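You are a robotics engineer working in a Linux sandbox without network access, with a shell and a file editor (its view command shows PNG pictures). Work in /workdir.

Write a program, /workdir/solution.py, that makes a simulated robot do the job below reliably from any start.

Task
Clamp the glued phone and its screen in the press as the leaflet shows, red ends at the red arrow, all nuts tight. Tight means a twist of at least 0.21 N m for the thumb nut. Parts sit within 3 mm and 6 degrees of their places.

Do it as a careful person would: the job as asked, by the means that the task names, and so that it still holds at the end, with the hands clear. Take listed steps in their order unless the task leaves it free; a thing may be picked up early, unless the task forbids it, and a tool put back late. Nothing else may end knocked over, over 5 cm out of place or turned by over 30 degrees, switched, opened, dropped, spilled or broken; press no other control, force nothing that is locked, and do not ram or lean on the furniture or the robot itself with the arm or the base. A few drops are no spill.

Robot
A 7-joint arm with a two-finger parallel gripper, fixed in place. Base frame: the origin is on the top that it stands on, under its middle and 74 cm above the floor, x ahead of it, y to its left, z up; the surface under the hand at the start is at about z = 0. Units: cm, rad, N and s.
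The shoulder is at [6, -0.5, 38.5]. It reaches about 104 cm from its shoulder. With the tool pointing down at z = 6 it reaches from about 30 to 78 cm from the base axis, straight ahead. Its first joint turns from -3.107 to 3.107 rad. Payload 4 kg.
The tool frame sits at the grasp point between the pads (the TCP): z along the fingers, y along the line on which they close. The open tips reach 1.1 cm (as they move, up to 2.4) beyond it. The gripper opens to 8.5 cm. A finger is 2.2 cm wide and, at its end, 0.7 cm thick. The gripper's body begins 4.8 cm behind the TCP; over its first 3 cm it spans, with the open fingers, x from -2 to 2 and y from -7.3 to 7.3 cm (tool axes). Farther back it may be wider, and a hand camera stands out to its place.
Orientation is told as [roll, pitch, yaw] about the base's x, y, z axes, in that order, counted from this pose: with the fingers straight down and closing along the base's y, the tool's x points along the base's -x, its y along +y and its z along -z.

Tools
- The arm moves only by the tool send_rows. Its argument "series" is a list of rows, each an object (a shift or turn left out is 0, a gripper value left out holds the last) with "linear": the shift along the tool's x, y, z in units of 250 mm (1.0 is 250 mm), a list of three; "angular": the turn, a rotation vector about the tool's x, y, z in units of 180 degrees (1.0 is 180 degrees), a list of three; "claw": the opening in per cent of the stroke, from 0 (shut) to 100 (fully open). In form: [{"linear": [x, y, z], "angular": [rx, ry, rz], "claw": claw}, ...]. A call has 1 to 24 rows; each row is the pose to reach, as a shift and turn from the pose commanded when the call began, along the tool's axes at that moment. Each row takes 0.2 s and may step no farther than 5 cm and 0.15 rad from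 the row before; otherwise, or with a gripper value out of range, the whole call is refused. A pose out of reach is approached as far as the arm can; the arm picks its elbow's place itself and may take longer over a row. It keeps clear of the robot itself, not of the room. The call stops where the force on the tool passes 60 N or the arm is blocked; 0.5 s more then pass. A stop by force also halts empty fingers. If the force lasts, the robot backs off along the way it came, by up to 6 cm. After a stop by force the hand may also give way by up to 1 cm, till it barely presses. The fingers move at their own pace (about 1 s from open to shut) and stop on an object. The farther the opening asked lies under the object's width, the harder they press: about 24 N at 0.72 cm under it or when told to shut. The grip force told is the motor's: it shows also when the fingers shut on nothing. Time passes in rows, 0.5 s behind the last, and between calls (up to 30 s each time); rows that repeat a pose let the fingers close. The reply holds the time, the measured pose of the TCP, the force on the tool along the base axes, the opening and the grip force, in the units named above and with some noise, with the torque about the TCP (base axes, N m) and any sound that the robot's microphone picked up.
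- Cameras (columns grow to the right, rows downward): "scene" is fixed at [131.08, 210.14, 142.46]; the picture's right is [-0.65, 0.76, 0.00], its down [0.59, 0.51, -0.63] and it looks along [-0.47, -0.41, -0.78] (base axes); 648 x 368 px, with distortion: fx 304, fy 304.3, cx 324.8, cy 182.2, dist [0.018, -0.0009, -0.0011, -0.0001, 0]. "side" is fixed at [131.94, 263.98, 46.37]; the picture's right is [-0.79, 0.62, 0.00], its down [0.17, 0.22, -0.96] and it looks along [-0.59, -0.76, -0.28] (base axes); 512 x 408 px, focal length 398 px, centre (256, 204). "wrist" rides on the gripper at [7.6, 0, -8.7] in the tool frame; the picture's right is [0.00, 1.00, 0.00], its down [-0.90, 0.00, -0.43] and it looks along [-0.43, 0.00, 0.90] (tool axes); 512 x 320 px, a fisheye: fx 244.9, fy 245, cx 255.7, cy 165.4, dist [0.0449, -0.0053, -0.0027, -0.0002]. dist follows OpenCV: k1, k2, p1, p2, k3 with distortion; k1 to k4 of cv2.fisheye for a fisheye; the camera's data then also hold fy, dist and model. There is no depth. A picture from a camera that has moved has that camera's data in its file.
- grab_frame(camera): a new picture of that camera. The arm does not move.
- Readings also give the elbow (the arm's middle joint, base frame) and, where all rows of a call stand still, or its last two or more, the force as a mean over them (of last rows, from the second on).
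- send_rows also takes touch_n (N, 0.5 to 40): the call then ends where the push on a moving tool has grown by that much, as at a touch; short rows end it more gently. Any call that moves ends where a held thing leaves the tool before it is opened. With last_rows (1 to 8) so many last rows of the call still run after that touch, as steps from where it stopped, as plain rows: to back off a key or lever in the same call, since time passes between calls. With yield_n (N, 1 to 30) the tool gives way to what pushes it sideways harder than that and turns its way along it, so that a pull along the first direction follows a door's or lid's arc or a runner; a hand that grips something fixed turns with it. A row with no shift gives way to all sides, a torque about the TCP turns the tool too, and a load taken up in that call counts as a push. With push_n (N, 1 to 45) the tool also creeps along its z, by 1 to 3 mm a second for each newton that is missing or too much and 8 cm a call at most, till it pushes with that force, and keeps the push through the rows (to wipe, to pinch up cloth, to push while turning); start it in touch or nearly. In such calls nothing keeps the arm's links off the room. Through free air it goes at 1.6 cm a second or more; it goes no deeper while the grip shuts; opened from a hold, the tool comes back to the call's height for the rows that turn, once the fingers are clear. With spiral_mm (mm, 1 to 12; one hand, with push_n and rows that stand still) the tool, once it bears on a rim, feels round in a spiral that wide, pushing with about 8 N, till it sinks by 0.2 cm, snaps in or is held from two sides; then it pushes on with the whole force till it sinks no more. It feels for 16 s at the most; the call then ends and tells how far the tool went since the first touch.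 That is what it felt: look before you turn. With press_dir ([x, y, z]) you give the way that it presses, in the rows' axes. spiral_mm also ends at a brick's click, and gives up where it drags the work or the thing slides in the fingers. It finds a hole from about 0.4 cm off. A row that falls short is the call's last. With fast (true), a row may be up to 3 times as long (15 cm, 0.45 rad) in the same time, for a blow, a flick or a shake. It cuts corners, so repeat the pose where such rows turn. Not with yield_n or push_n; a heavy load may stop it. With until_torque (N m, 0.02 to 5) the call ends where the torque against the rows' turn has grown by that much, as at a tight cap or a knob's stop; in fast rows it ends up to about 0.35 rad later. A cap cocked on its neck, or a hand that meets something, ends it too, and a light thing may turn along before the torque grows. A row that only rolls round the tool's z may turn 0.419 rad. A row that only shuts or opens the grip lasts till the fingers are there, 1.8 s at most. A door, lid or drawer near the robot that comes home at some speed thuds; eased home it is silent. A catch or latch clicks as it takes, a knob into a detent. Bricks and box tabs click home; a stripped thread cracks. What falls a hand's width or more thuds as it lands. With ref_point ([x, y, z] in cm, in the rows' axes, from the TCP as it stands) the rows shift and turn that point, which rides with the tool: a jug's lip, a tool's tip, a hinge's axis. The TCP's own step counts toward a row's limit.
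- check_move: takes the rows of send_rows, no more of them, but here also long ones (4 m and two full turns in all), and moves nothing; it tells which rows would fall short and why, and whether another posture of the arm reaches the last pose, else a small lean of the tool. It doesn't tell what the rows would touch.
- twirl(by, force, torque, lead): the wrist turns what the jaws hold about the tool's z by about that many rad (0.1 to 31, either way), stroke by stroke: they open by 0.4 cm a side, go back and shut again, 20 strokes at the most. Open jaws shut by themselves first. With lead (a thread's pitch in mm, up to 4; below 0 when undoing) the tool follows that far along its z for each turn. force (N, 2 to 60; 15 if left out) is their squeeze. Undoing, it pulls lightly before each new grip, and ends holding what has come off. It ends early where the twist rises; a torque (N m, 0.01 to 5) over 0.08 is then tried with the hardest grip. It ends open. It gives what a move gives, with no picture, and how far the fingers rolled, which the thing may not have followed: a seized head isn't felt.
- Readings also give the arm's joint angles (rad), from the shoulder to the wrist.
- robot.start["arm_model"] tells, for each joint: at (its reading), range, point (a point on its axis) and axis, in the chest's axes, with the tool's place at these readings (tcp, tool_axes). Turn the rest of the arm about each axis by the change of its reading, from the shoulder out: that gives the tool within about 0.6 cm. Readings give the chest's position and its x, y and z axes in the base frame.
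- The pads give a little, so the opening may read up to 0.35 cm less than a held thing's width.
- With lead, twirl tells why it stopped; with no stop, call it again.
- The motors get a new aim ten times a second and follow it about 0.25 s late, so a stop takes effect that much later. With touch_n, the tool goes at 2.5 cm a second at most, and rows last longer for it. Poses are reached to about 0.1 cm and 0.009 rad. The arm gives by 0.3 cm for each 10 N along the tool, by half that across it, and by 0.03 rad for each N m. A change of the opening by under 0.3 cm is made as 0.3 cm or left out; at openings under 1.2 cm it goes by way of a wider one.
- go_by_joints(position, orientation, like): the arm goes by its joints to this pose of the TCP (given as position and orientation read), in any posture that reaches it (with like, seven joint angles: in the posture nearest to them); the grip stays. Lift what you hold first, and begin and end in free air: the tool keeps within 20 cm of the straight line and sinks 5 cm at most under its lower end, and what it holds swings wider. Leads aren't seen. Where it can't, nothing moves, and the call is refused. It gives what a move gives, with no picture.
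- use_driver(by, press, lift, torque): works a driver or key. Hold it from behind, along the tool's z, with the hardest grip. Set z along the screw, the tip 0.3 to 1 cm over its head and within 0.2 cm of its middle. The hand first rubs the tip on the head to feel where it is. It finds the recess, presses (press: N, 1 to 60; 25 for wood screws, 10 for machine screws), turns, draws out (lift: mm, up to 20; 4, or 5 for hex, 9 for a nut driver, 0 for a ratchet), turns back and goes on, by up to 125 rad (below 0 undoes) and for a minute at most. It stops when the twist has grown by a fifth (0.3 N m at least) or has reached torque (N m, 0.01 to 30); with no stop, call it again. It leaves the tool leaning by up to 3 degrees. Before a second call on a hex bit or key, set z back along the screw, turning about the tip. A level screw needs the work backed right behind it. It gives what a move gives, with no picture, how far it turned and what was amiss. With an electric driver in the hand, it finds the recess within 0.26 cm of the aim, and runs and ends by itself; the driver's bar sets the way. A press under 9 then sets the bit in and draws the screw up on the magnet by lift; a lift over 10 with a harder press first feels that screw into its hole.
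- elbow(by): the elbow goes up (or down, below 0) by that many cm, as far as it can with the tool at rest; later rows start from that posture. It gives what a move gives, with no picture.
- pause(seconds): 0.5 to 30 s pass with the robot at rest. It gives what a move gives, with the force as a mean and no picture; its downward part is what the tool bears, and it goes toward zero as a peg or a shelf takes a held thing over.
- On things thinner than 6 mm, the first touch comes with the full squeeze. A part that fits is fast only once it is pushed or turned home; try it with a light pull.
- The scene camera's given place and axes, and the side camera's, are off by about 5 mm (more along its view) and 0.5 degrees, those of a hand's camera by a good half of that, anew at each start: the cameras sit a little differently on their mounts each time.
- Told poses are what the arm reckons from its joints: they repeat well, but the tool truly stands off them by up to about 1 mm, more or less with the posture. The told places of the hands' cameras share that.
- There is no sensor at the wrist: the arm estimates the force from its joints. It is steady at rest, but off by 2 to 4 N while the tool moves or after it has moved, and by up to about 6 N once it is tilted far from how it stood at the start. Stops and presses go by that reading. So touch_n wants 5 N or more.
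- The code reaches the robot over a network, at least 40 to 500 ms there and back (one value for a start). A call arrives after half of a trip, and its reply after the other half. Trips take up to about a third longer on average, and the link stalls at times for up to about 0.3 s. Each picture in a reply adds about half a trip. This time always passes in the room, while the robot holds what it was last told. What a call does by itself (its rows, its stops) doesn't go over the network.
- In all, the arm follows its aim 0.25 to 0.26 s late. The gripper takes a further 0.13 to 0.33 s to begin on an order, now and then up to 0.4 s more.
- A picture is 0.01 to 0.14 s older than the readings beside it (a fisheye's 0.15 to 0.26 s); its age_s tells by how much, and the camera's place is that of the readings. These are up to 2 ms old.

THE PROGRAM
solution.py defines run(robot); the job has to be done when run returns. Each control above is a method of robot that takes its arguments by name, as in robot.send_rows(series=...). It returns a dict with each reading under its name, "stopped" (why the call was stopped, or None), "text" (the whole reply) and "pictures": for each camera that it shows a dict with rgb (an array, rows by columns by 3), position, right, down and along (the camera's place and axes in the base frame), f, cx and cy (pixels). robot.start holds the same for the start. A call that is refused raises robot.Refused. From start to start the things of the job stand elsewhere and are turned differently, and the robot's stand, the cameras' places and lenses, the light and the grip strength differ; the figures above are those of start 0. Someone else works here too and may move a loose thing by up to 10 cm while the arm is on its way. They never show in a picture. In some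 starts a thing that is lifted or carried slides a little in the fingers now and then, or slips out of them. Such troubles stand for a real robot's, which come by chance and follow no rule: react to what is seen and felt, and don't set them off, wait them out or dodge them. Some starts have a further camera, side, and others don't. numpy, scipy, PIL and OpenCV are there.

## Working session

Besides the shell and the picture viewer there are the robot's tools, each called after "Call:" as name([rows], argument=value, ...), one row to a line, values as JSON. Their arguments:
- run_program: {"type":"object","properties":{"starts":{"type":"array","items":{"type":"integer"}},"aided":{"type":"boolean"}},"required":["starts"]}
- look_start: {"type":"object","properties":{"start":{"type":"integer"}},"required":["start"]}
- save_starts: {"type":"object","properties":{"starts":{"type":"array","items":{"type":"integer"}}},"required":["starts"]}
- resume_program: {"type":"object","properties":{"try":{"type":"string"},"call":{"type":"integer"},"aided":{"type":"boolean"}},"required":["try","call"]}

Start 0 reads:
time_s: 0.0
position: [48.35, -20.91, 32.92]
orientation: [0.0, 0.0, 0.0]
contact_force: [0.0, 0.0, 0.0]
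ft_torque: [0.0, 0.0, 0.0]
opening: 8.51
grasp_force: 0.0
joint angles: [-0.089, 0.485, 0.572, 1.543, -0.276, 1.196, -2.431]
elbow: [25.81, -2.4, 75.6]
chest position: [0.0, 0.01, 38.48]
chest axes: [[1.0, -0.0002, 0.0], [0.0002, 1.0, 0.0], [0.0, 0.0, 1.0]]
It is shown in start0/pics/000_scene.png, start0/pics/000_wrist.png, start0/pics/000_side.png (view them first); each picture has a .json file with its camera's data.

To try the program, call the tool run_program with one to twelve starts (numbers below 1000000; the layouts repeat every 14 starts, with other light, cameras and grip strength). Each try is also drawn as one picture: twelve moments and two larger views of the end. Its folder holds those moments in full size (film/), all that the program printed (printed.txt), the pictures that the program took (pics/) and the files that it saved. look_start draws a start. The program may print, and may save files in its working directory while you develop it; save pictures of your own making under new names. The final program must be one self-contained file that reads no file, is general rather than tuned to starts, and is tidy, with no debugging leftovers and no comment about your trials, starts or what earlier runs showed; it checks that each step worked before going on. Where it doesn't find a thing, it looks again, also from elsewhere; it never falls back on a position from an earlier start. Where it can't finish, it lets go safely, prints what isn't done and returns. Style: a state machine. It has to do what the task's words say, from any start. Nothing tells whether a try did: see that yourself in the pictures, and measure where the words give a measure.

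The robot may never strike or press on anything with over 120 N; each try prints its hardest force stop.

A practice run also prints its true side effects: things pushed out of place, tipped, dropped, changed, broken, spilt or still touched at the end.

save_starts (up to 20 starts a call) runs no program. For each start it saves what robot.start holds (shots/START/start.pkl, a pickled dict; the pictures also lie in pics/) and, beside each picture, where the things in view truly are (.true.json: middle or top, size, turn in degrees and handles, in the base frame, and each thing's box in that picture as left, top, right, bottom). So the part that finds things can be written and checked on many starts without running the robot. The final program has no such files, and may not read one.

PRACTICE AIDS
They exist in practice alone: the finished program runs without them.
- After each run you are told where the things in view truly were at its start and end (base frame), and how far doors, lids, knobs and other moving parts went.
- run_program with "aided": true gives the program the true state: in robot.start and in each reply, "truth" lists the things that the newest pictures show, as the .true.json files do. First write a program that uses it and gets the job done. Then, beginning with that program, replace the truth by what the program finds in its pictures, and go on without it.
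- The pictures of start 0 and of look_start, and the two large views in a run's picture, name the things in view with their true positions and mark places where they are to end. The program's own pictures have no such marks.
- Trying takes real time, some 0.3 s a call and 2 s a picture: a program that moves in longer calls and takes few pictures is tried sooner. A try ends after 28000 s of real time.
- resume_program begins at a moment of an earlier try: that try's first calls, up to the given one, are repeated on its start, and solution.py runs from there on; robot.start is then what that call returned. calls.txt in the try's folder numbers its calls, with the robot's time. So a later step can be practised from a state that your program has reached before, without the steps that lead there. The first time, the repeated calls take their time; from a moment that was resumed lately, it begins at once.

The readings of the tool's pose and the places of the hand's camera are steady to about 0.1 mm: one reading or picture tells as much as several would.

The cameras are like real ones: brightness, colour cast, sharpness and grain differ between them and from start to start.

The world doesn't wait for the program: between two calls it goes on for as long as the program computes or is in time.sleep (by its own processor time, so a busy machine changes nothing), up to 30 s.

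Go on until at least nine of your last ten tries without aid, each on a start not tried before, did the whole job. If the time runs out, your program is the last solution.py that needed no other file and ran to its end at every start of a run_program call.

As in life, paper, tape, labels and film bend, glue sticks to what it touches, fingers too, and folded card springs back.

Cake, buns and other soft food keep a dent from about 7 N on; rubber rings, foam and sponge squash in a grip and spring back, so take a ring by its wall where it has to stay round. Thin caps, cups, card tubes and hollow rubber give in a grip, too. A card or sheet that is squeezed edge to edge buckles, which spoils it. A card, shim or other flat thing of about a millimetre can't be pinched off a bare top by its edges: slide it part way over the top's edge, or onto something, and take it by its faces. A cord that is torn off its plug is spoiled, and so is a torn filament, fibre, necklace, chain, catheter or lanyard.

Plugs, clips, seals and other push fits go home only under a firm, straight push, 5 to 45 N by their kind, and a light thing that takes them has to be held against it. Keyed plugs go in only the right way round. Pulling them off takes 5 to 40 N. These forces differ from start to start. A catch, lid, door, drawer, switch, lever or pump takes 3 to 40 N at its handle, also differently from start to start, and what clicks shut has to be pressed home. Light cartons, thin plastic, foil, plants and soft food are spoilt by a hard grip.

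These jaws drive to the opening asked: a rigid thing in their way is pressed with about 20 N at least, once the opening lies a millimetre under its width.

```bash
cd /workdir; ls -laR . | head -50; for f in start0/pics/*.json; do echo $f; cat $f; echo; done; nproc; free -g; python3 -V
```

```text
.:
total 16
drwxr-xr-x  4 agent agent 4096 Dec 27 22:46 .
drwxr-xr-x 22 root  root  4096 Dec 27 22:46 ..
drwxr-xr-x  2 agent agent 4096 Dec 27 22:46 pics
drwxr-xr-x  3 agent agent 4096 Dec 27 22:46 start0

./pics:
total 8
drwxr-xr-x 2 agent agent 4096 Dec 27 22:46 .
drwxr-xr-x 4 agent agent 4096 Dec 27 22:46 ..

./start0:
total 12
drwxr-xr-x 3 agent agent 4096 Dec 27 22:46 .
drwxr-xr-x 4 agent agent 4096 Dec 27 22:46 ..
drwxr-xr-x 2 agent agent 4096 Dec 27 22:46 pics

./start0/pics:
total 932
drwxr-xr-x 2 agent agent   4096 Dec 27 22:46 .
drwxr-xr-x 3 agent agent   4096 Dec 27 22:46 ..
-rw-r--r-- 1 agent agent    276 Jan  1  1970 000_scene.json
-rw-r--r-- 1 agent agent 370638 Jan  1  1970 000_scene.png
-rw-r--r-- 1 agent agent    192 Jan  1  1970 000_side.json
-rw-r--r-- 1 agent agent 272818 Jan  1  1970 000_side.png
-rw-r--r-- 1 agent agent    270 Jan  1  1970 000_wrist.json
-rw-r--r-- 1 agent agent 286322 Jan  1  1970 000_wrist.png
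start0/pics/000_scene.json
{"position": [131.08, 210.14, 142.46], "right": [-0.6506, 0.7595, 0.0], "down": [0.5926, 0.5076, -0.6254], "along": [-0.475, -0.4069, -0.7803], "f": 304.0, "cx": 324.8, "cy": 182.2, "fy": 304.3, "dist": [0.018, -0.0009, -0.0011, -0.0001, 0], "model": "radial", "age_s": 0.114}
start0/pics/000_side.json
{"position": [131.94, 263.98, 46.37], "right": [-0.7867, 0.6173, 0.0], "down": [0.1729, 0.2203, -0.96], "along": [-0.5926, -0.7552, -0.28], "f": 398.4, "cx": 256.0, "cy": 204.0, "age_s": 0.11}
start0/pics/000_wrist.json
{"position": [40.7, -20.87, 41.52], "right": [-0.0014, 1.0, 0.0003], "down": [0.9027, 0.0011, 0.4302], "along": [0.4302, 0.0009, -0.9027], "f": 244.9, "cx": 255.7, "cy": 165.4, "fy": 245.0, "dist": [0.0449, -0.0053, -0.0027, -0.0002], "model": "fisheye", "age_s": 0.238}
2
               total        used        free      shared  buff/cache   available
Mem:               3           0           3           0           0           3
Swap:              0           0           0
Python 3.13.15
```

View /workdir/start0/pics/000_scene.png

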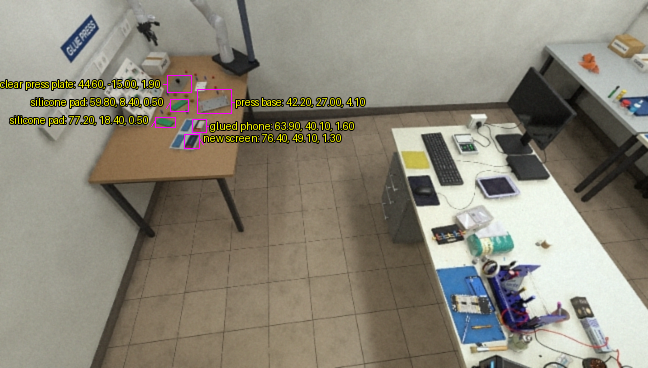

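View /workdir/start0/pics/000_wrist.png

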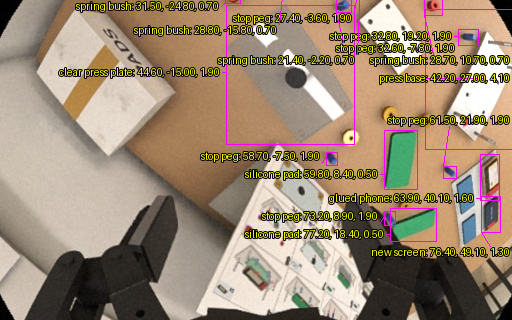

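View /workdir/start0/pics/000_side.png

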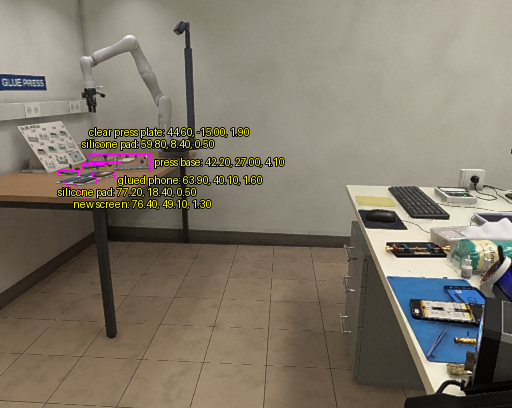

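Call:
save_starts(starts=[0,1,2,3,4,5,6,7,8,9,10,11,12,13])

```text
shots/0: start.pkl, pics/000_scene.true.json, pics/000_wrist.true.json, pics/000_side.true.json
shots/1: start.pkl, pics/000_scene.true.json, pics/000_wrist.true.json, pics/000_side.true.json
shots/2: start.pkl, pics/000_scene.true.json, pics/000_wrist.true.json, pics/000_side.true.json
shots/3: start.pkl, pics/000_scene.true.json, pics/000_wrist.true.json, pics/000_side.true.json
shots/4: start.pkl, pics/000_scene.true.json, pics/000_wrist.true.json, pics/000_side.true.json
shots/5: start.pkl, pics/000_scene.true.json, pics/000_wrist.true.json, pics/000_side.true.json
shots/6: start.pkl, pics/000_scene.true.json, pics/000_wrist.true.json, pics/000_side.true.json
shots/7: start.pkl, pics/000_scene.true.json, pics/000_wrist.true.json, pics/000_side.true.json
shots/8: start.pkl, pics/000_scene.true.json, pics/000_wrist.true.json, pics/000_side.true.json
shots/9: start.pkl, pics/000_scene.true.json, pics/000_wrist.true.json, pics/000_side.true.json
shots/10: start.pkl, pics/000_scene.true.json, pics/000_wrist.true.json, pics/000_side.true.json
shots/11: start.pkl, pics/000_scene.true.json, pics/000_wrist.true.json, pics/000_side.true.json
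shots/12: start.pkl, pics/000_scene.true.json, pics/000_wrist.true.json, pics/000_side.true.json
shots/13: start.pkl, pics/000_scene.true.json, pics/000_wrist.true.json, pics/000_side.true.json
```

```bash
cd /workdir; ls -R shots/0; cat shots/0/pics/000_wrist.true.json; echo; cat shots/0/pics/000_scene.true.json; echo; python3 -c "
import pickle
s=pickle.load(open('shots/0/start.pkl','rb'))
for k,v in s.items():
    if k!='pictures': print(k, v)
    else:
        for c,p in v.items(): print(c,{a:(b.shape if a=='rgb' else b) for a,b in p.items()})
"; pip list 2>/dev/null; which gcc g++ cc
```

```text
shots/0:
pics
start.pkl

shots/0/pics:
000_scene.json
000_scene.png
000_scene.true.json
000_side.json
000_side.png
000_side.true.json
000_wrist.json
000_wrist.png
000_wrist.true.json
{"time_s": 0.0, "things": [{"name": "press base", "centre": [42.2, 27.0, 4.1], "size": [21.0, 12.4, 8.2], "yaw": 155.0, "tilt": 0, "foot_top_z": [0.0, 8.2], "box": [425, 9, 540, 149]}, {"name": "silicone pad", "centre": [77.2, 18.4, 0.5], "size": [12.3, 5.8, 1.0], "yaw": -71.0, "tilt": 0, "foot_top_z": [0.0, 1.0], "box": [390, 208, 436, 241]}, {"name": "glued phone", "centre": [63.9, 40.1, 1.6], "size": [12.4, 5.9, 0.7], "yaw": -144.0, "tilt": 0, "foot_top_z": [1.2, 1.9], "box": [480, 154, 499, 200]}, {"name": "new screen", "centre": [76.4, 49.1, 1.3], "size": [12.4, 5.9, 0.3], "yaw": -144.0, "tilt": 0, "foot_top_z": [1.2, 1.5], "box": [481, 196, 500, 232]}, {"name": "silicone pad", "centre": [59.8, 8.4, 0.5], "size": [12.3, 5.8, 1.0], "yaw": -173.0, "tilt": 0, "foot_top_z": [0.0, 1.0], "box": [384, 130, 417, 189]}, {"name": "clear press plate", "centre": [44.6, -15.0, 1.9], "size": [20.6, 11.6, 3.8], "yaw": -143.0, "tilt": 0, "foot_top_z": [0.0, 3.8], "box": [226, 5, 354, 144]}, {"name": "stop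 peg", "centre": [27.4, -3.6, 1.9], "size": [1.4, 1.4, 3.8], "yaw": -179.0, "tilt": 0, "foot_top_z": [0.0, 3.8], "box": [358, -29, 377, -13]}, {"name": "stop peg", "centre": [58.7, -7.5, 1.9], "size": [1.4, 1.4, 3.8], "yaw": -164.0, "tilt": 0, "foot_top_z": [0.0, 3.8], "box": [326, 152, 337, 165]}, {"name": "stop peg", "centre": [32.8, 19.2, 1.9], "size": [1.4, 1.4, 3.8], "yaw": -171.0, "tilt": 0, "foot_top_z": [0.0, 3.8], "box": [458, 29, 478, 45]}, {"name": "stop peg", "centre": [61.5, 21.9, 1.9], "size": [1.4, 1.4, 3.8], "yaw": -136.0, "tilt": 0, "foot_top_z": [0.0, 3.8], "box": [443, 166, 456, 178]}, {"name": "stop peg", "centre": [73.2, 8.9, 1.9], "size": [1.4, 1.4, 3.8], "yaw": -46.0, "tilt": 0, "foot_top_z": [0.0, 3.8], "box": [384, 211, 395, 225]}, {"name": "stop peg", "centre": [32.6, -7.8, 1.9], "size": [1.4, 1.4, 3.8], "yaw": 136.0, "tilt": 0, "foot_top_z": [0.0, 3.8], "box": [336, -1, 351, 12]}, {"name": "spring bush", "centre": [31.5, -24.8, 0.7], "size": [2.0, 2.0, 1.4], "yaw": 8.0, "tilt": 0, "foot_top_z": [0.0, 1.4], "box": [225, -12, 240, 3]}, {"name": "spring bush", "centre": [28.7, 10.7, 0.7], "size": [2.0, 2.0, 1.4], "yaw": -165.0, "tilt": 0, "foot_top_z": [0.0, 1.4], "box": [424, -3, 442, 15]}, {"name": "spring bush", "centre": [21.4, -2.2, 0.7], "size": [2.0, 2.0, 1.4], "yaw": 137.0, "tilt": 0, "foot_top_z": [0.0, 1.4], "box": [361, -58, 382, -39]}, {"name": "spring bush", "centre": [28.8, -15.8, 0.7], "size": [2.0, 2.0, 1.4], "yaw": -162.0, "tilt": 0, "foot_top_z": [0.0, 1.4], "box": [283, -27, 298, -13]}]}
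{"time_s": 0.0, "things": [{"name": "press base", "centre": [42.2, 27.0, 4.1], "size": [21.0, 12.4, 8.2], "yaw": 155.0, "tilt": 0, "foot_top_z": [0.0, 8.2], "box": [197, 89, 231, 113]}, {"name": "silicone pad", "centre": [77.2, 18.4, 0.5], "size": [12.3, 5.8, 1.0], "yaw": -71.0, "tilt": 0, "foot_top_z": [0.0, 1.0], "box": [155, 117, 175, 127]}, {"name": "glued phone", "centre": [63.9, 40.1, 1.6], "size": [12.4, 5.9, 0.7], "yaw": -144.0, "tilt": 0, "foot_top_z": [1.2, 1.9], "box": [192, 119, 206, 132]}, {"name": "new screen", "centre": [76.4, 49.1, 1.3], "size": [12.4, 5.9, 0.3], "yaw": -144.0, "tilt": 0, "foot_top_z": [1.2, 1.5], "box": [184, 134, 199, 148]}, {"name": "silicone pad", "centre": [59.8, 8.4, 0.5], "size": [12.3, 5.8, 1.0], "yaw": -173.0, "tilt": 0, "foot_top_z": [0.0, 1.0], "box": [170, 99, 188, 111]}, {"name": "clear press plate", "centre": [44.6, -15.0, 1.9], "size": [20.6, 11.6, 3.8], "yaw": -143.0, "tilt": 0, "foot_top_z": [0.0, 3.8], "box": [167, 75, 191, 92]}, {"name": "stop peg", "centre": [27.4, -3.6, 1.9], "size": [1.4, 1.4, 3.8], "yaw": -179.0, "tilt": 0, "foot_top_z": [0.0, 3.8]}, {"name": "stop peg", "centre": [58.7, -7.5, 1.9], "size": [1.4, 1.4, 3.8], "yaw": -164.0, "tilt": 0, "foot_top_z": [0.0, 3.8]}, {"name": "stop peg", "centre": [32.8, 19.2, 1.9], "size": [1.4, 1.4, 3.8], "yaw": -171.0, "tilt": 0, "foot_top_z": [0.0, 3.8]}, {"name": "stop peg", "centre": [61.5, 21.9, 1.9], "size": [1.4, 1.4, 3.8], "yaw": -136.0, "tilt": 0, "foot_top_z": [0.0, 3.8]}, {"name": "stop peg", "centre": [73.2, 8.9, 1.9], "size": [1.4, 1.4, 3.8], "yaw": -46.0, "tilt": 0, "foot_top_z": [0.0, 3.8]}, {"name": "stop peg", "centre": [32.6, -7.8, 1.9], "size": [1.4, 1.4, 3.8], "yaw": 136.0, "tilt": 0, "foot_top_z": [0.0, 3.8]}, {"name": "spring bush", "centre": [31.5,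 -24.8, 0.7], "size": [2.0, 2.0, 1.4], "yaw": 8.0, "tilt": 0, "foot_top_z": [0.0, 1.4]}, {"name": "spring bush", "centre": [28.7, 10.7, 0.7], "size": [2.0, 2.0, 1.4], "yaw": -165.0, "tilt": 0, "foot_top_z": [0.0, 1.4]}, {"name": "spring bush", "centre": [21.4, -2.2, 0.7], "size": [2.0, 2.0, 1.4], "yaw": 137.0, "tilt": 0, "foot_top_z": [0.0, 1.4]}, {"name": "spring bush", "centre": [28.8, -15.8, 0.7], "size": [2.0, 2.0, 1.4], "yaw": -162.0, "tilt": 0, "foot_top_z": [0.0, 1.4]}]}
stopped None
text time_s: 0.0
position: [48.35, -20.91, 32.92]
orientation: [0.0, 0.0, 0.0]
contact_force: [0.0, 0.0, 0.0]
ft_torque: [0.0, 0.0, 0.0]
opening: 8.51
grasp_force: 0.0
joint angles: [-0.089, 0.485, 0.572, 1.543, -0.276, 1.196, -2.431]
elbow: [25.81, -2.4, 75.6]
chest position: [0.0, 0.01, 38.48]
chest axes: [[1.0, -0.0002, 0.0], [0.0002, 1.0, 0.0], [0.0, 0.0, 1.0]]
time_s 0.0
position [48.35, -20.91, 32.92]
orientation [0.0, 0.0, 0.0]
contact_force [0.0, 0.0, 0.0]
ft_torque [0.0, 0.0, 0.0]
opening 8.51
grasp_force 0.0
joint angles [-0.089, 0.485, 0.572, 1.543, -0.276, 1.196, -2.431]
elbow [25.81, -2.4, 75.6]
chest position [0.0, 0.01, 38.48]
chest axes [[1.0, -0.0002, 0.0], [0.0002, 1.0, 0.0], [0.0, 0.0, 1.0]]
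scene {'position': array([131.08, 210.14, 142.46]), 'right': array([-0.6506,  0.7595,  0.    ]), 'down': array([ 0.5926,  0.5076, -0.6254]), 'along': array([-0.475 , -0.4069, -0.7803]), 'f': 304.0, 'cx': 324.8, 'cy': 182.2, 'fy': 304.3, 'dist': array([ 0.018 , -0.0009, -0.0011, -0.0001,  0.    ]), 'model': 'radial', 'age_s': 0.114, 'rgb': (368, 648, 3)}
wrist {'position': array([ 40.7 , -20.87,  41.52]), 'right': array([-1.4e-03,  1.0e+00,  3.0e-04]), 'down': array([0.9027, 0.0011, 0.4302]), 'along': array([ 4.302e-01,  9.000e-04, -9.027e-01]), 'f': 244.9, 'cx': 255.7, 'cy': 165.4, 'fy': 245.0, 'dist': array([ 0.0449, -0.0053, -0.0027, -0.0002]), 'model': 'fisheye', 'age_s': 0.238, 'rgb': (320, 512, 3)}
side {'position': array([131.94, 263.98,  46.37]), 'right': array([-0.7867,  0.6173,  0.    ]), 'down': array([ 0.1729,  0.2203, -0.96  ]), 'along': array([-0.5926, -0.7552, -0.28  ]), 'f': 398.4, 'cx': 256.0, 'cy': 204.0, 'age_s': 0.11, 'rgb': (408, 512, 3)}
arm_model {'at': [-0.08814, 0.4845, 0.57212, 1.54305, -0.27506, 1.19503, -2.43159], 'range': [[-3.05433, 3.05433], [-2.19911, 2.19911], [-3.05433, 3.05433], [0.03491, 2.53073], [-3.05433, 3.05433], [-2.04204, 2.04204], [-3.05433, 3.05433]], 'point': [[6.0, 0.0, -12.83], [5.95, -0.54, 0.0], [15.66, -2.03, 18.62], [25.77, -2.39, 37.08], [40.84, -14.51, 29.27], [48.33, -20.91, 25.38], [48.35, -20.89, 8.64]], 'axis': [[0.0, 0.0, 1.0], [0.0881, 0.9961, 0.0], [-0.464, 0.041, -0.8849], [0.5513, 0.7953, -0.2521], [-0.706, 0.6057, 0.3669], [0.6513, 0.7588, 0.0006], [-0.0005, -0.0004, 1.0]], 'slides': [False, False, False, False, False, False, False], 'tcp': [48.35, -20.89, -5.57], 'tool_axes': [[-1.0, -0.0006, -0.0005], [-0.0006, 1.0, 0.0004], [0.0005, 0.0004, -1.0]]}which: no gcc in (/usr/local/sbin:/usr/local/bin:/usr/sbin:/usr/bin:/sbin:/bin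)
which: no g++ in (/usr/local/sbin:/usr/local/bin:/usr/sbin:/usr/bin:/sbin:/bin)
which: no cc in (/usr/local/sbin:/usr/local/bin:/usr/sbin:/usr/bin:/sbin:/bin)
```

```bash
cd /workdir; mkdir -p tmp; python3 -c "
import cv2,numpy as np,scipy
print(cv2.__version__, np.__version__, scipy.__version__)
ims=[cv2.imread(f'shots/{i}/pics/000_wrist.png') for i in range(14)]
for k in range(0,14,6):
    sub=ims[k:k+6]
    while len(sub)<6: sub.append(np.zeros_like(ims[0]))
    m=np.vstack([np.hstack(sub[j:j+2]) for j in (0,2,4)])
    cv2.imwrite(f'tmp/w{k}.png',cv2.resize(m,None,fx=1.5,fy=1.5,interpolation=cv2.INTER_CUBIC))
"
python3 -c "
import pickle,json
for i in range(14):
    s=pickle.load(open(f'shots/{i}/start.pkl','rb'))
    print(i,s['position'],s['orientation'],s['joint angles'],list(s['pictures']), s['pictures']['scene']['position'], s['pictures']['wrist']['f'])
    t=json.load(open(f'shots/{i}/pics/000_scene.true.json'))
    for th in t['things']: print('    ',th['name'],th['centre'],th['size'],th['yaw'],th['tilt'])
" | head -150
```

```text
4.12.0 2.3.5 1.16.1
0 [48.35, -20.91, 32.92] [0.0, 0.0, 0.0] [-0.089, 0.485, 0.572, 1.543, -0.276, 1.196, -2.431] ['scene', 'wrist', 'side'] [131.08 210.14 142.46] 244.9
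     press base [42.2, 27.0, 4.1] [21.0, 12.4, 8.2] 155.0 0
     silicone pad [77.2, 18.4, 0.5] [12.3, 5.8, 1.0] -71.0 0
     glued phone [63.9, 40.1, 1.6] [12.4, 5.9, 0.7] -144.0 0
     new screen [76.4, 49.1, 1.3] [12.4, 5.9, 0.3] -144.0 0
     silicone pad [59.8, 8.4, 0.5] [12.3, 5.8, 1.0] -173.0 0
     clear press plate [44.6, -15.0, 1.9] [20.6, 11.6, 3.8] -143.0 0
     stop peg [27.4, -3.6, 1.9] [1.4, 1.4, 3.8] -179.0 0
     stop peg [58.7, -7.5, 1.9] [1.4, 1.4, 3.8] -164.0 0
     stop peg [32.8, 19.2, 1.9] [1.4, 1.4, 3.8] -171.0 0
     stop peg [61.5, 21.9, 1.9] [1.4, 1.4, 3.8] -136.0 0
     stop peg [73.2, 8.9, 1.9] [1.4, 1.4, 3.8] -46.0 0
     stop peg [32.6, -7.8, 1.9] [1.4, 1.4, 3.8] 136.0 0
     spring bush [31.5, -24.8, 0.7] [2.0, 2.0, 1.4] 8.0 0
     spring bush [28.7, 10.7, 0.7] [2.0, 2.0, 1.4] -165.0 0
     spring bush [21.4, -2.2, 0.7] [2.0, 2.0, 1.4] 137.0 0
     spring bush [28.8, -15.8, 0.7] [2.0, 2.0, 1.4] -162.0 0
1 [54.14, -14.07, 30.52] [0.002, -0.003, -0.001] [0.188, 0.627, 0.806, 1.485, -0.469, 1.227, -2.461] ['scene', 'wrist', 'side'] [105.09 226.11 148.13] 244.9
     press base [47.6, 22.7, 4.1] [21.0, 12.4, 8.2] -135.0 0
     silicone pad [77.2, 49.1, 1.4] [12.3, 5.8, 1.0] -36.0 8
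     glued phone [54.4, 51.7, 1.6] [12.4, 5.9, 0.7] -149.0 0
     new screen [67.7, 59.5, 1.3] [12.4, 5.9, 0.3] -149.0 0
     silicone pad [64.0, 37.3, 1.1] [12.3, 5.8, 1.0] -100.0 6
     clear press plate [35.2, -11.5, 1.9] [20.6, 11.6, 3.8] -39.0 0
     stop peg [37.2, 42.0, 1.9] [1.4, 1.4, 3.8] 144.0 0
     stop peg [36.0, 28.2, 1.9] [1.4, 1.4, 3.8] -3.0 0
     stop peg [58.1, 11.5, 1.9] [1.4, 1.4, 3.8] 56.0 0
     stop peg [40.4, 31.3, 1.9] [1.4, 1.4, 3.8] 126.0 0
     stop peg [35.9, 2.8, 1.9] [1.4, 1.4, 3.8] 49.0 0
     stop peg [15.2, 8.2, 1.9] [1.4, 1.4, 3.8] -96.0 0
     spring bush [32.3, 34.5, 0.7] [2.0, 2.0, 1.4] -113.0 0
     spring bush [26.4, 19.6, 0.7] [2.0, 2.0, 1.4] -129.0 0
     spring bush [56.4, 5.4, 0.7] [2.0, 2.0, 1.4] 132.0 0
     spring bush [23.9, 1.3, 0.7] [2.0, 2.0, 1.4] 22.0 0
2 [34.63, 34.2, 32.4] [0.0, 0.0, 0.0] [0.787, 0.407, -0.12, 1.623, 0.052, 1.115, 2.22] ['scene', 'wrist', 'side'] [ 43.88 225.15 158.43] 244.9
     press base [53.4, 17.1, 4.1] [21.0, 12.4, 8.2] -133.0 0
     silicone pad [81.6, 19.8, 0.5] [12.3, 5.8, 1.0] 63.0 0
     glued phone [64.7, 38.3, 1.6] [12.4, 5.9, 0.7] -148.0 0
     new screen [91.0, 42.0, 0.9] [12.4, 5.9, 0.3] 53.0 7
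     silicone pad [69.4, 30.7, 1.7] [12.3, 5.8, 1.0] -148.0 0
     clear press plate [28.3, -19.1, 1.9] [20.6, 11.6, 3.8] -130.0 0
     stop peg [48.6, 26.5, 1.9] [1.4, 1.4, 3.8] -142.0 0
     stop peg [25.8, -1.4, 1.9] [1.4, 1.4, 3.8] -145.0 0
     stop peg [64.7, -0.6, 1.9] [1.4, 1.4, 3.8] 50.0 0
     stop peg [55.6, 4.7, 1.9] [1.4, 1.4, 3.8] 124.0 0
     stop peg [44.0, -12.0, 1.9] [1.4, 1.4, 3.8] 77.0 0
     stop peg [45.6, 0.5, 1.9] [1.4, 1.4, 3.8] 163.0 0
     spring bush [67.9, 1.2, 0.7] [2.0, 2.0, 1.4] -127.0 0
     spring bush [14.1, -6.8, 0.7] [2.0, 2.0, 1.4] 62.0 0
     spring bush [39.0, 16.7, 0.7] [2.0, 2.0, 1.4] 30.0 0
     spring bush [53.1, -9.9, 0.7] [2.0, 2.0, 1.4] -106.0 0
3 [23.96, 39.24, 34.87] [0.0, 0.0, 0.0] [1.051, 0.349, -0.12, 1.623, 0.045, 1.171, 1.96] ['scene', 'wrist', 'side'] [  81.09 -118.5   147.2 ] 244.9
     press base [37.0, 27.0, 4.1] [21.0, 12.4, 8.2] 0.0 0
     silicone pad [-0.2, 43.4, 1.5] [12.3, 5.8, 1.0] -128.0 9
     glued phone [20.8, 9.3, 0.4] [12.4, 5.9, 0.7] 4.0 0
     new screen [-0.2, 30.6, 1.3] [12.4, 5.9, 0.3] 2.0 0
     silicone pad [16.9, 42.1, 1.7] [12.3, 5.8, 1.0] -168.0 0
     clear press plate [69.8, 43.2, 1.9] [20.6, 11.6, 3.8] 83.0 0
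     stop peg [75.6, 14.3, 1.9] [1.4, 1.4, 3.8] 89.0 0
     stop peg [35.2, 15.3, 1.9] [1.4, 1.4, 3.8] 84.0 0
     stop peg [60.1, 38.7, 1.9] [1.4, 1.4, 3.8] -124.0 0
     stop peg [71.5, 22.1, 1.9] [1.4, 1.4, 3.8] -144.0 0
     stop peg [76.7, 18.1, 1.9] [1.4, 1.4, 3.8] -102.0 0
     spring bush [54.4, 6.9, 0.7] [2.0, 2.0, 1.4] -15.0 0
     spring bush [69.5, 27.4, 0.7] [2.0, 2.0, 1.4] 14.0 0
     spring bush [49.5, 36.4, 0.7] [2.0, 2.0, 1.4] 107.0 0
     spring bush [41.2, 13.7, 0.7] [2.0, 2.0, 1.4] 14.0 0
     thumb nut [27.8, 38.6, 0.8] [3.0, 3.0, 1.5] 27.0 0
4 [11.48, 44.6, 30.22] [0.002, 0.0, -0.002] [1.337, 0.44, -0.157, 1.653, 0.077, 1.054, 1.623] ['scene', 'wrist', 'side'] [  64.35 -123.27  160.58] 244.9
     press base [31.2, 18.4, 4.1] [21.0, 12.4, 8.2] -127.0 0
     silicone pad [-3.9, 47.0, 0.5] [12.3, 5.8, 1.0] 62.0 0
     glued phone [10.7, 23.5, 1.6] [12.4, 5.9, 0.7] 0.0 0
     new screen [-4.7, 23.6, 1.3] [12.4, 5.9, 0.3] 0.0 0
     silicone pad [10.8, 39.7, 1.2] [12.3, 5.8, 1.0] -54.0 6
     clear press plate [69.6, 43.3, 1.9] [20.6, 11.6, 3.8] -28.0 0
     stop peg [43.1, 41.3, 1.9] [1.4, 1.4, 3.8] -154.0 0
     stop peg [36.1, 46.4, 1.9] [1.4, 1.4, 3.8] 106.0 0
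     spring bush [51.4, 32.0, 0.7] [2.0, 2.0, 1.4] 133.0 0
     spring bush [67.5, 24.6, 0.7] [2.0, 2.0, 1.4] 36.0 0
     spring bush [62.7, 26.6, 0.7] [2.0, 2.0, 1.4] -37.0 0
     thumb nut [17.4, 46.2, 0.8] [3.0, 3.0, 1.5] -46.0 0
     thumb nut [27.9, 37.1, 0.8] [3.0, 3.0, 1.5] 161.0 0
     thumb nut [23.2, 46.8, 0.8] [3.0, 3.0, 1.5] -58.0 0
     thumb nut [34.0, 42.0, 0.8] [3.0, 3.0, 1.5] 17.0 0
     press leaflet [32.8, 60.8, 13.3] [42.0, 19.3, 26.5] -2.0 0
5 [43.92, 32.0, 30.55] [0.0, 0.0, 0.0] [0.586, 0.538, -0.18, 1.478, 0.101, 1.134, 2.358] ['scene', 'wrist', 'side'] [130.12 215.97 108.87] 244.9
     press base [38.2, 5.4, 4.1] [21.0, 12.4, 8.2] -32.0 0
     silicone pad [58.9, 22.8, 1.7] [12.3, 5.8, 1.0] 42.0 0
     glued phone [41.1, 29.0, 1.0] [12.4, 5.9, 0.7] -28.0 5
     new screen [58.8, 36.3, 1.3] [12.4, 5.9, 0.3] -130.0 0
     silicone pad [70.6, 11.6, 0.5] [12.3, 5.8, 1.0] 163.0 0
     clear press plate [25.8, -31.9, 1.9] [20.6, 11.6, 3.8] -143.0 0
     stop peg [33.7, -13.8, 1.9] [1.4, 1.4, 3.8] 69.0 0
     stop peg [13.9, -6.8, 1.9] [1.4, 1.4, 3.8] 38.0 0
     stop peg [20.3, 8.0, 1.9] [1.4, 1.4, 3.8] 67.0 0
     stop peg [49.5, -16.7, 1.9] [1.4, 1.4, 3.8] -15.0 0
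     spring bush [38.3, -11.3, 0.7] [2.0, 2.0, 1.4] -110.0 0
     spring bush [39.2, -25.0, 0.7] [2.0, 2.0, 1.4] -38.0 0
     spring bush [7.9, -14.4, 0.7] [2.0, 2.0, 1.4] 30.0 0
     thumb nut [52.7, -3.6, 0.8] [3.0, 3.0, 1.5] 115.0 0
     thumb nut [56.0, -8.2, 0.8] [3.0, 3.0, 1.5] 9.0 0
     thumb nut [45.2, -21.4, 0.8] [3.0, 3.0, 1.5] -140.0 0
6 [52.6, -13.63, 31.25] [0.002, 0.0, 0.0] [0.241, 0.602, 0.873, 1.531, -0.478, 1.234, -2.436] ['scene', 'wrist', 'side'] [  -0.38 -118.68  158.97] 244.9
     press base [37.5, -2.0, 4.1] [21.0, 12.4, 8.2] -148.0 0
     silicone pad [22.9, 32.1, 1.4] [12.3, 5.8, 1.0] 8.0 8
     glued phone [22.4, 11.3, 1.6] [12.4, 5.9, 0.7] -51.0 0
     new screen [12.7, 23.2, 1.3] [12.4, 5.9, 0.3] -51.0 0
     silicone pad [36.7, 23.7, 0.8] [12.3, 5.8, 1.0] -164.0 2
     clear press plate [70.7, -12.5, 1.9] [20.6, 11.6, 3.8] -50.0 0
     stop peg [51.5, -7.4, 1.9] [1.4, 1.4, 3.8] 123.0 0
     stop peg [29.3, -20.9, 1.9] [1.4, 1.4, 3.8] -1.0 0
     stop peg [43.5, -15.7, 1.9] [1.4, 1.4, 3.8] -10.0 0
     stop peg [45.0, -32.3, 1.9] [1.4, 1.4, 3.8] -9.0 0
     stop peg [42.6, -22.7, 1.9] [1.4, 1.4, 3.8] 56.0 0
     stop peg [34.3, -19.6, 1.9] [1.4, 1.4, 3.8] -5.0 0
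     spring bush [63.3, -27.3, 0.7] [2.0, 2.0, 1.4] -73.0 0
     spring bush [67.9, -36.6, 0.7] [2.0, 2.0, 1.4] 65.0 0
     spring bush [59.8, -15.5, 0.7] [2.0, 2.0, 1.4] 42.0 0
     spring bush [66.4, -31.9, 0.7] [2.0, 2.0, 1.4] -170.0 0
7 [50.29, 7.85, 33.99] [0.0, 0.0, 0.0] [-0.449, 0.595, -1.018, 1.56, 0.52, 1.281, 2.498] ['scene', 'wrist', 'side'] [  93.52 -118.76  137.88] 244.9
     press base [35.9, 13.9, 4.1] [21.0, 12.4, 8.2] -100.0 0
     silicone pad [-1.2, 40.9, 1.3] [12.3, 5.8, 1.0] 99.0 8
     glued phone [13.7, 32.1, 1.6] [12.4, 5.9, 0.7] -79.0 0
     new screen [-11.8, 35.8, 1.0] [12.4, 5.9, 0.3] -21.0 8
     silicone pad [45.7, 45.8, 0.5] [12.3, 5.8, 1.0] -162.0 0
     clear press plate [68.2, 35.4, 1.9] [20.6, 11.6, 3.8] -2.0 0
     stop peg [28.5, 32.2, 1.9] [1.4, 1.4, 3.8] 153.0 0
     stop peg [37.4, 31.4, 1.9] [1.4, 1.4, 3.8] -73.0 0
     stop peg [62.9, 55.1, 1.9] [1.4, 1.4, 3.8] 154.0 0
     stop peg [41.8, 38.3, 1.9] [1.4, 1.4, 3.8] 174.0 0
     stop peg [24.4, 35.3, 1.9] [1.4, 1.4, 3.8] -40.0 0
     stop peg [47.1, 15.7, 1.9] [1.4, 1.4, 3.8] -122.0 0
     spring bush [71.6, 22.5, 0.7] [2.0, 2.0, 1.4] 63.0 0
     spring bush [54.7, 13.6, 0.7] [2.0, 2.0, 1.4] -7.0 0
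     spring bush [77.8, 3.0, 0.7] [2.0, 2.0, 1.4] -170.0 0
     spring bush [47.2, 26.4, 0.7] [2.0, 2.0, 1.4] 113.0 0
8 [26.51, 41.3, 33.87] [0.0, 0.0, 0.0] [1.037, 0.424, -0.105, 1.543, 0.047, 1.176, 1.993] ['scene', 'wrist', 'side'] [-144.64   29.82  142.75] 244.9
     press base [30.7, 28.5, 4.1] [21.0, 12.4, 8.2] 2.0 0
     silicone pad [23.6, 1.5, 0.5] [12.3, 5.8, 1.0] 113.0 0
     glued phone [6.1, 25.0, 1.6] [12.4, 5.9, 0.7] -7.0 0
     new screen [-12.1, 33.2, 1.3] [12.4, 5.9, 0.3] -6.0 13
     silicone pad [-0.8, 42.6, 1.1] [12.3, 5.8, 1.0] 83.0 6
     clear press plate [71.8, 45.8, 1.9] [20.6, 11.6, 3.8] -165.0 0
     stop peg [74.1, 18.6, 1.9] [1.4, 1.4, 3.8] 146.0 0
     stop peg [51.2, 41.6, 1.9] [1.4, 1.4, 3.8] 67.0 0
     stop peg [21.5, 13.5, 1.9] [1.4, 1.4, 3.8] -73.0 0
     stop peg [73.9, 32.4, 1.9] [1.4, 1.4, 3.8] 107.0 0
     stop peg [35.2, 17.4, 1.9] [1.4, 1.4, 3.8] 166.0 0
     spring bush [54.4, 0.4, 0.7] [2.0, 2.0, 1.4] -51.0 0
     spring bush [55.1, 43.7, 0.7] [2.0, 2.0, 1.4] -58.0 0
```

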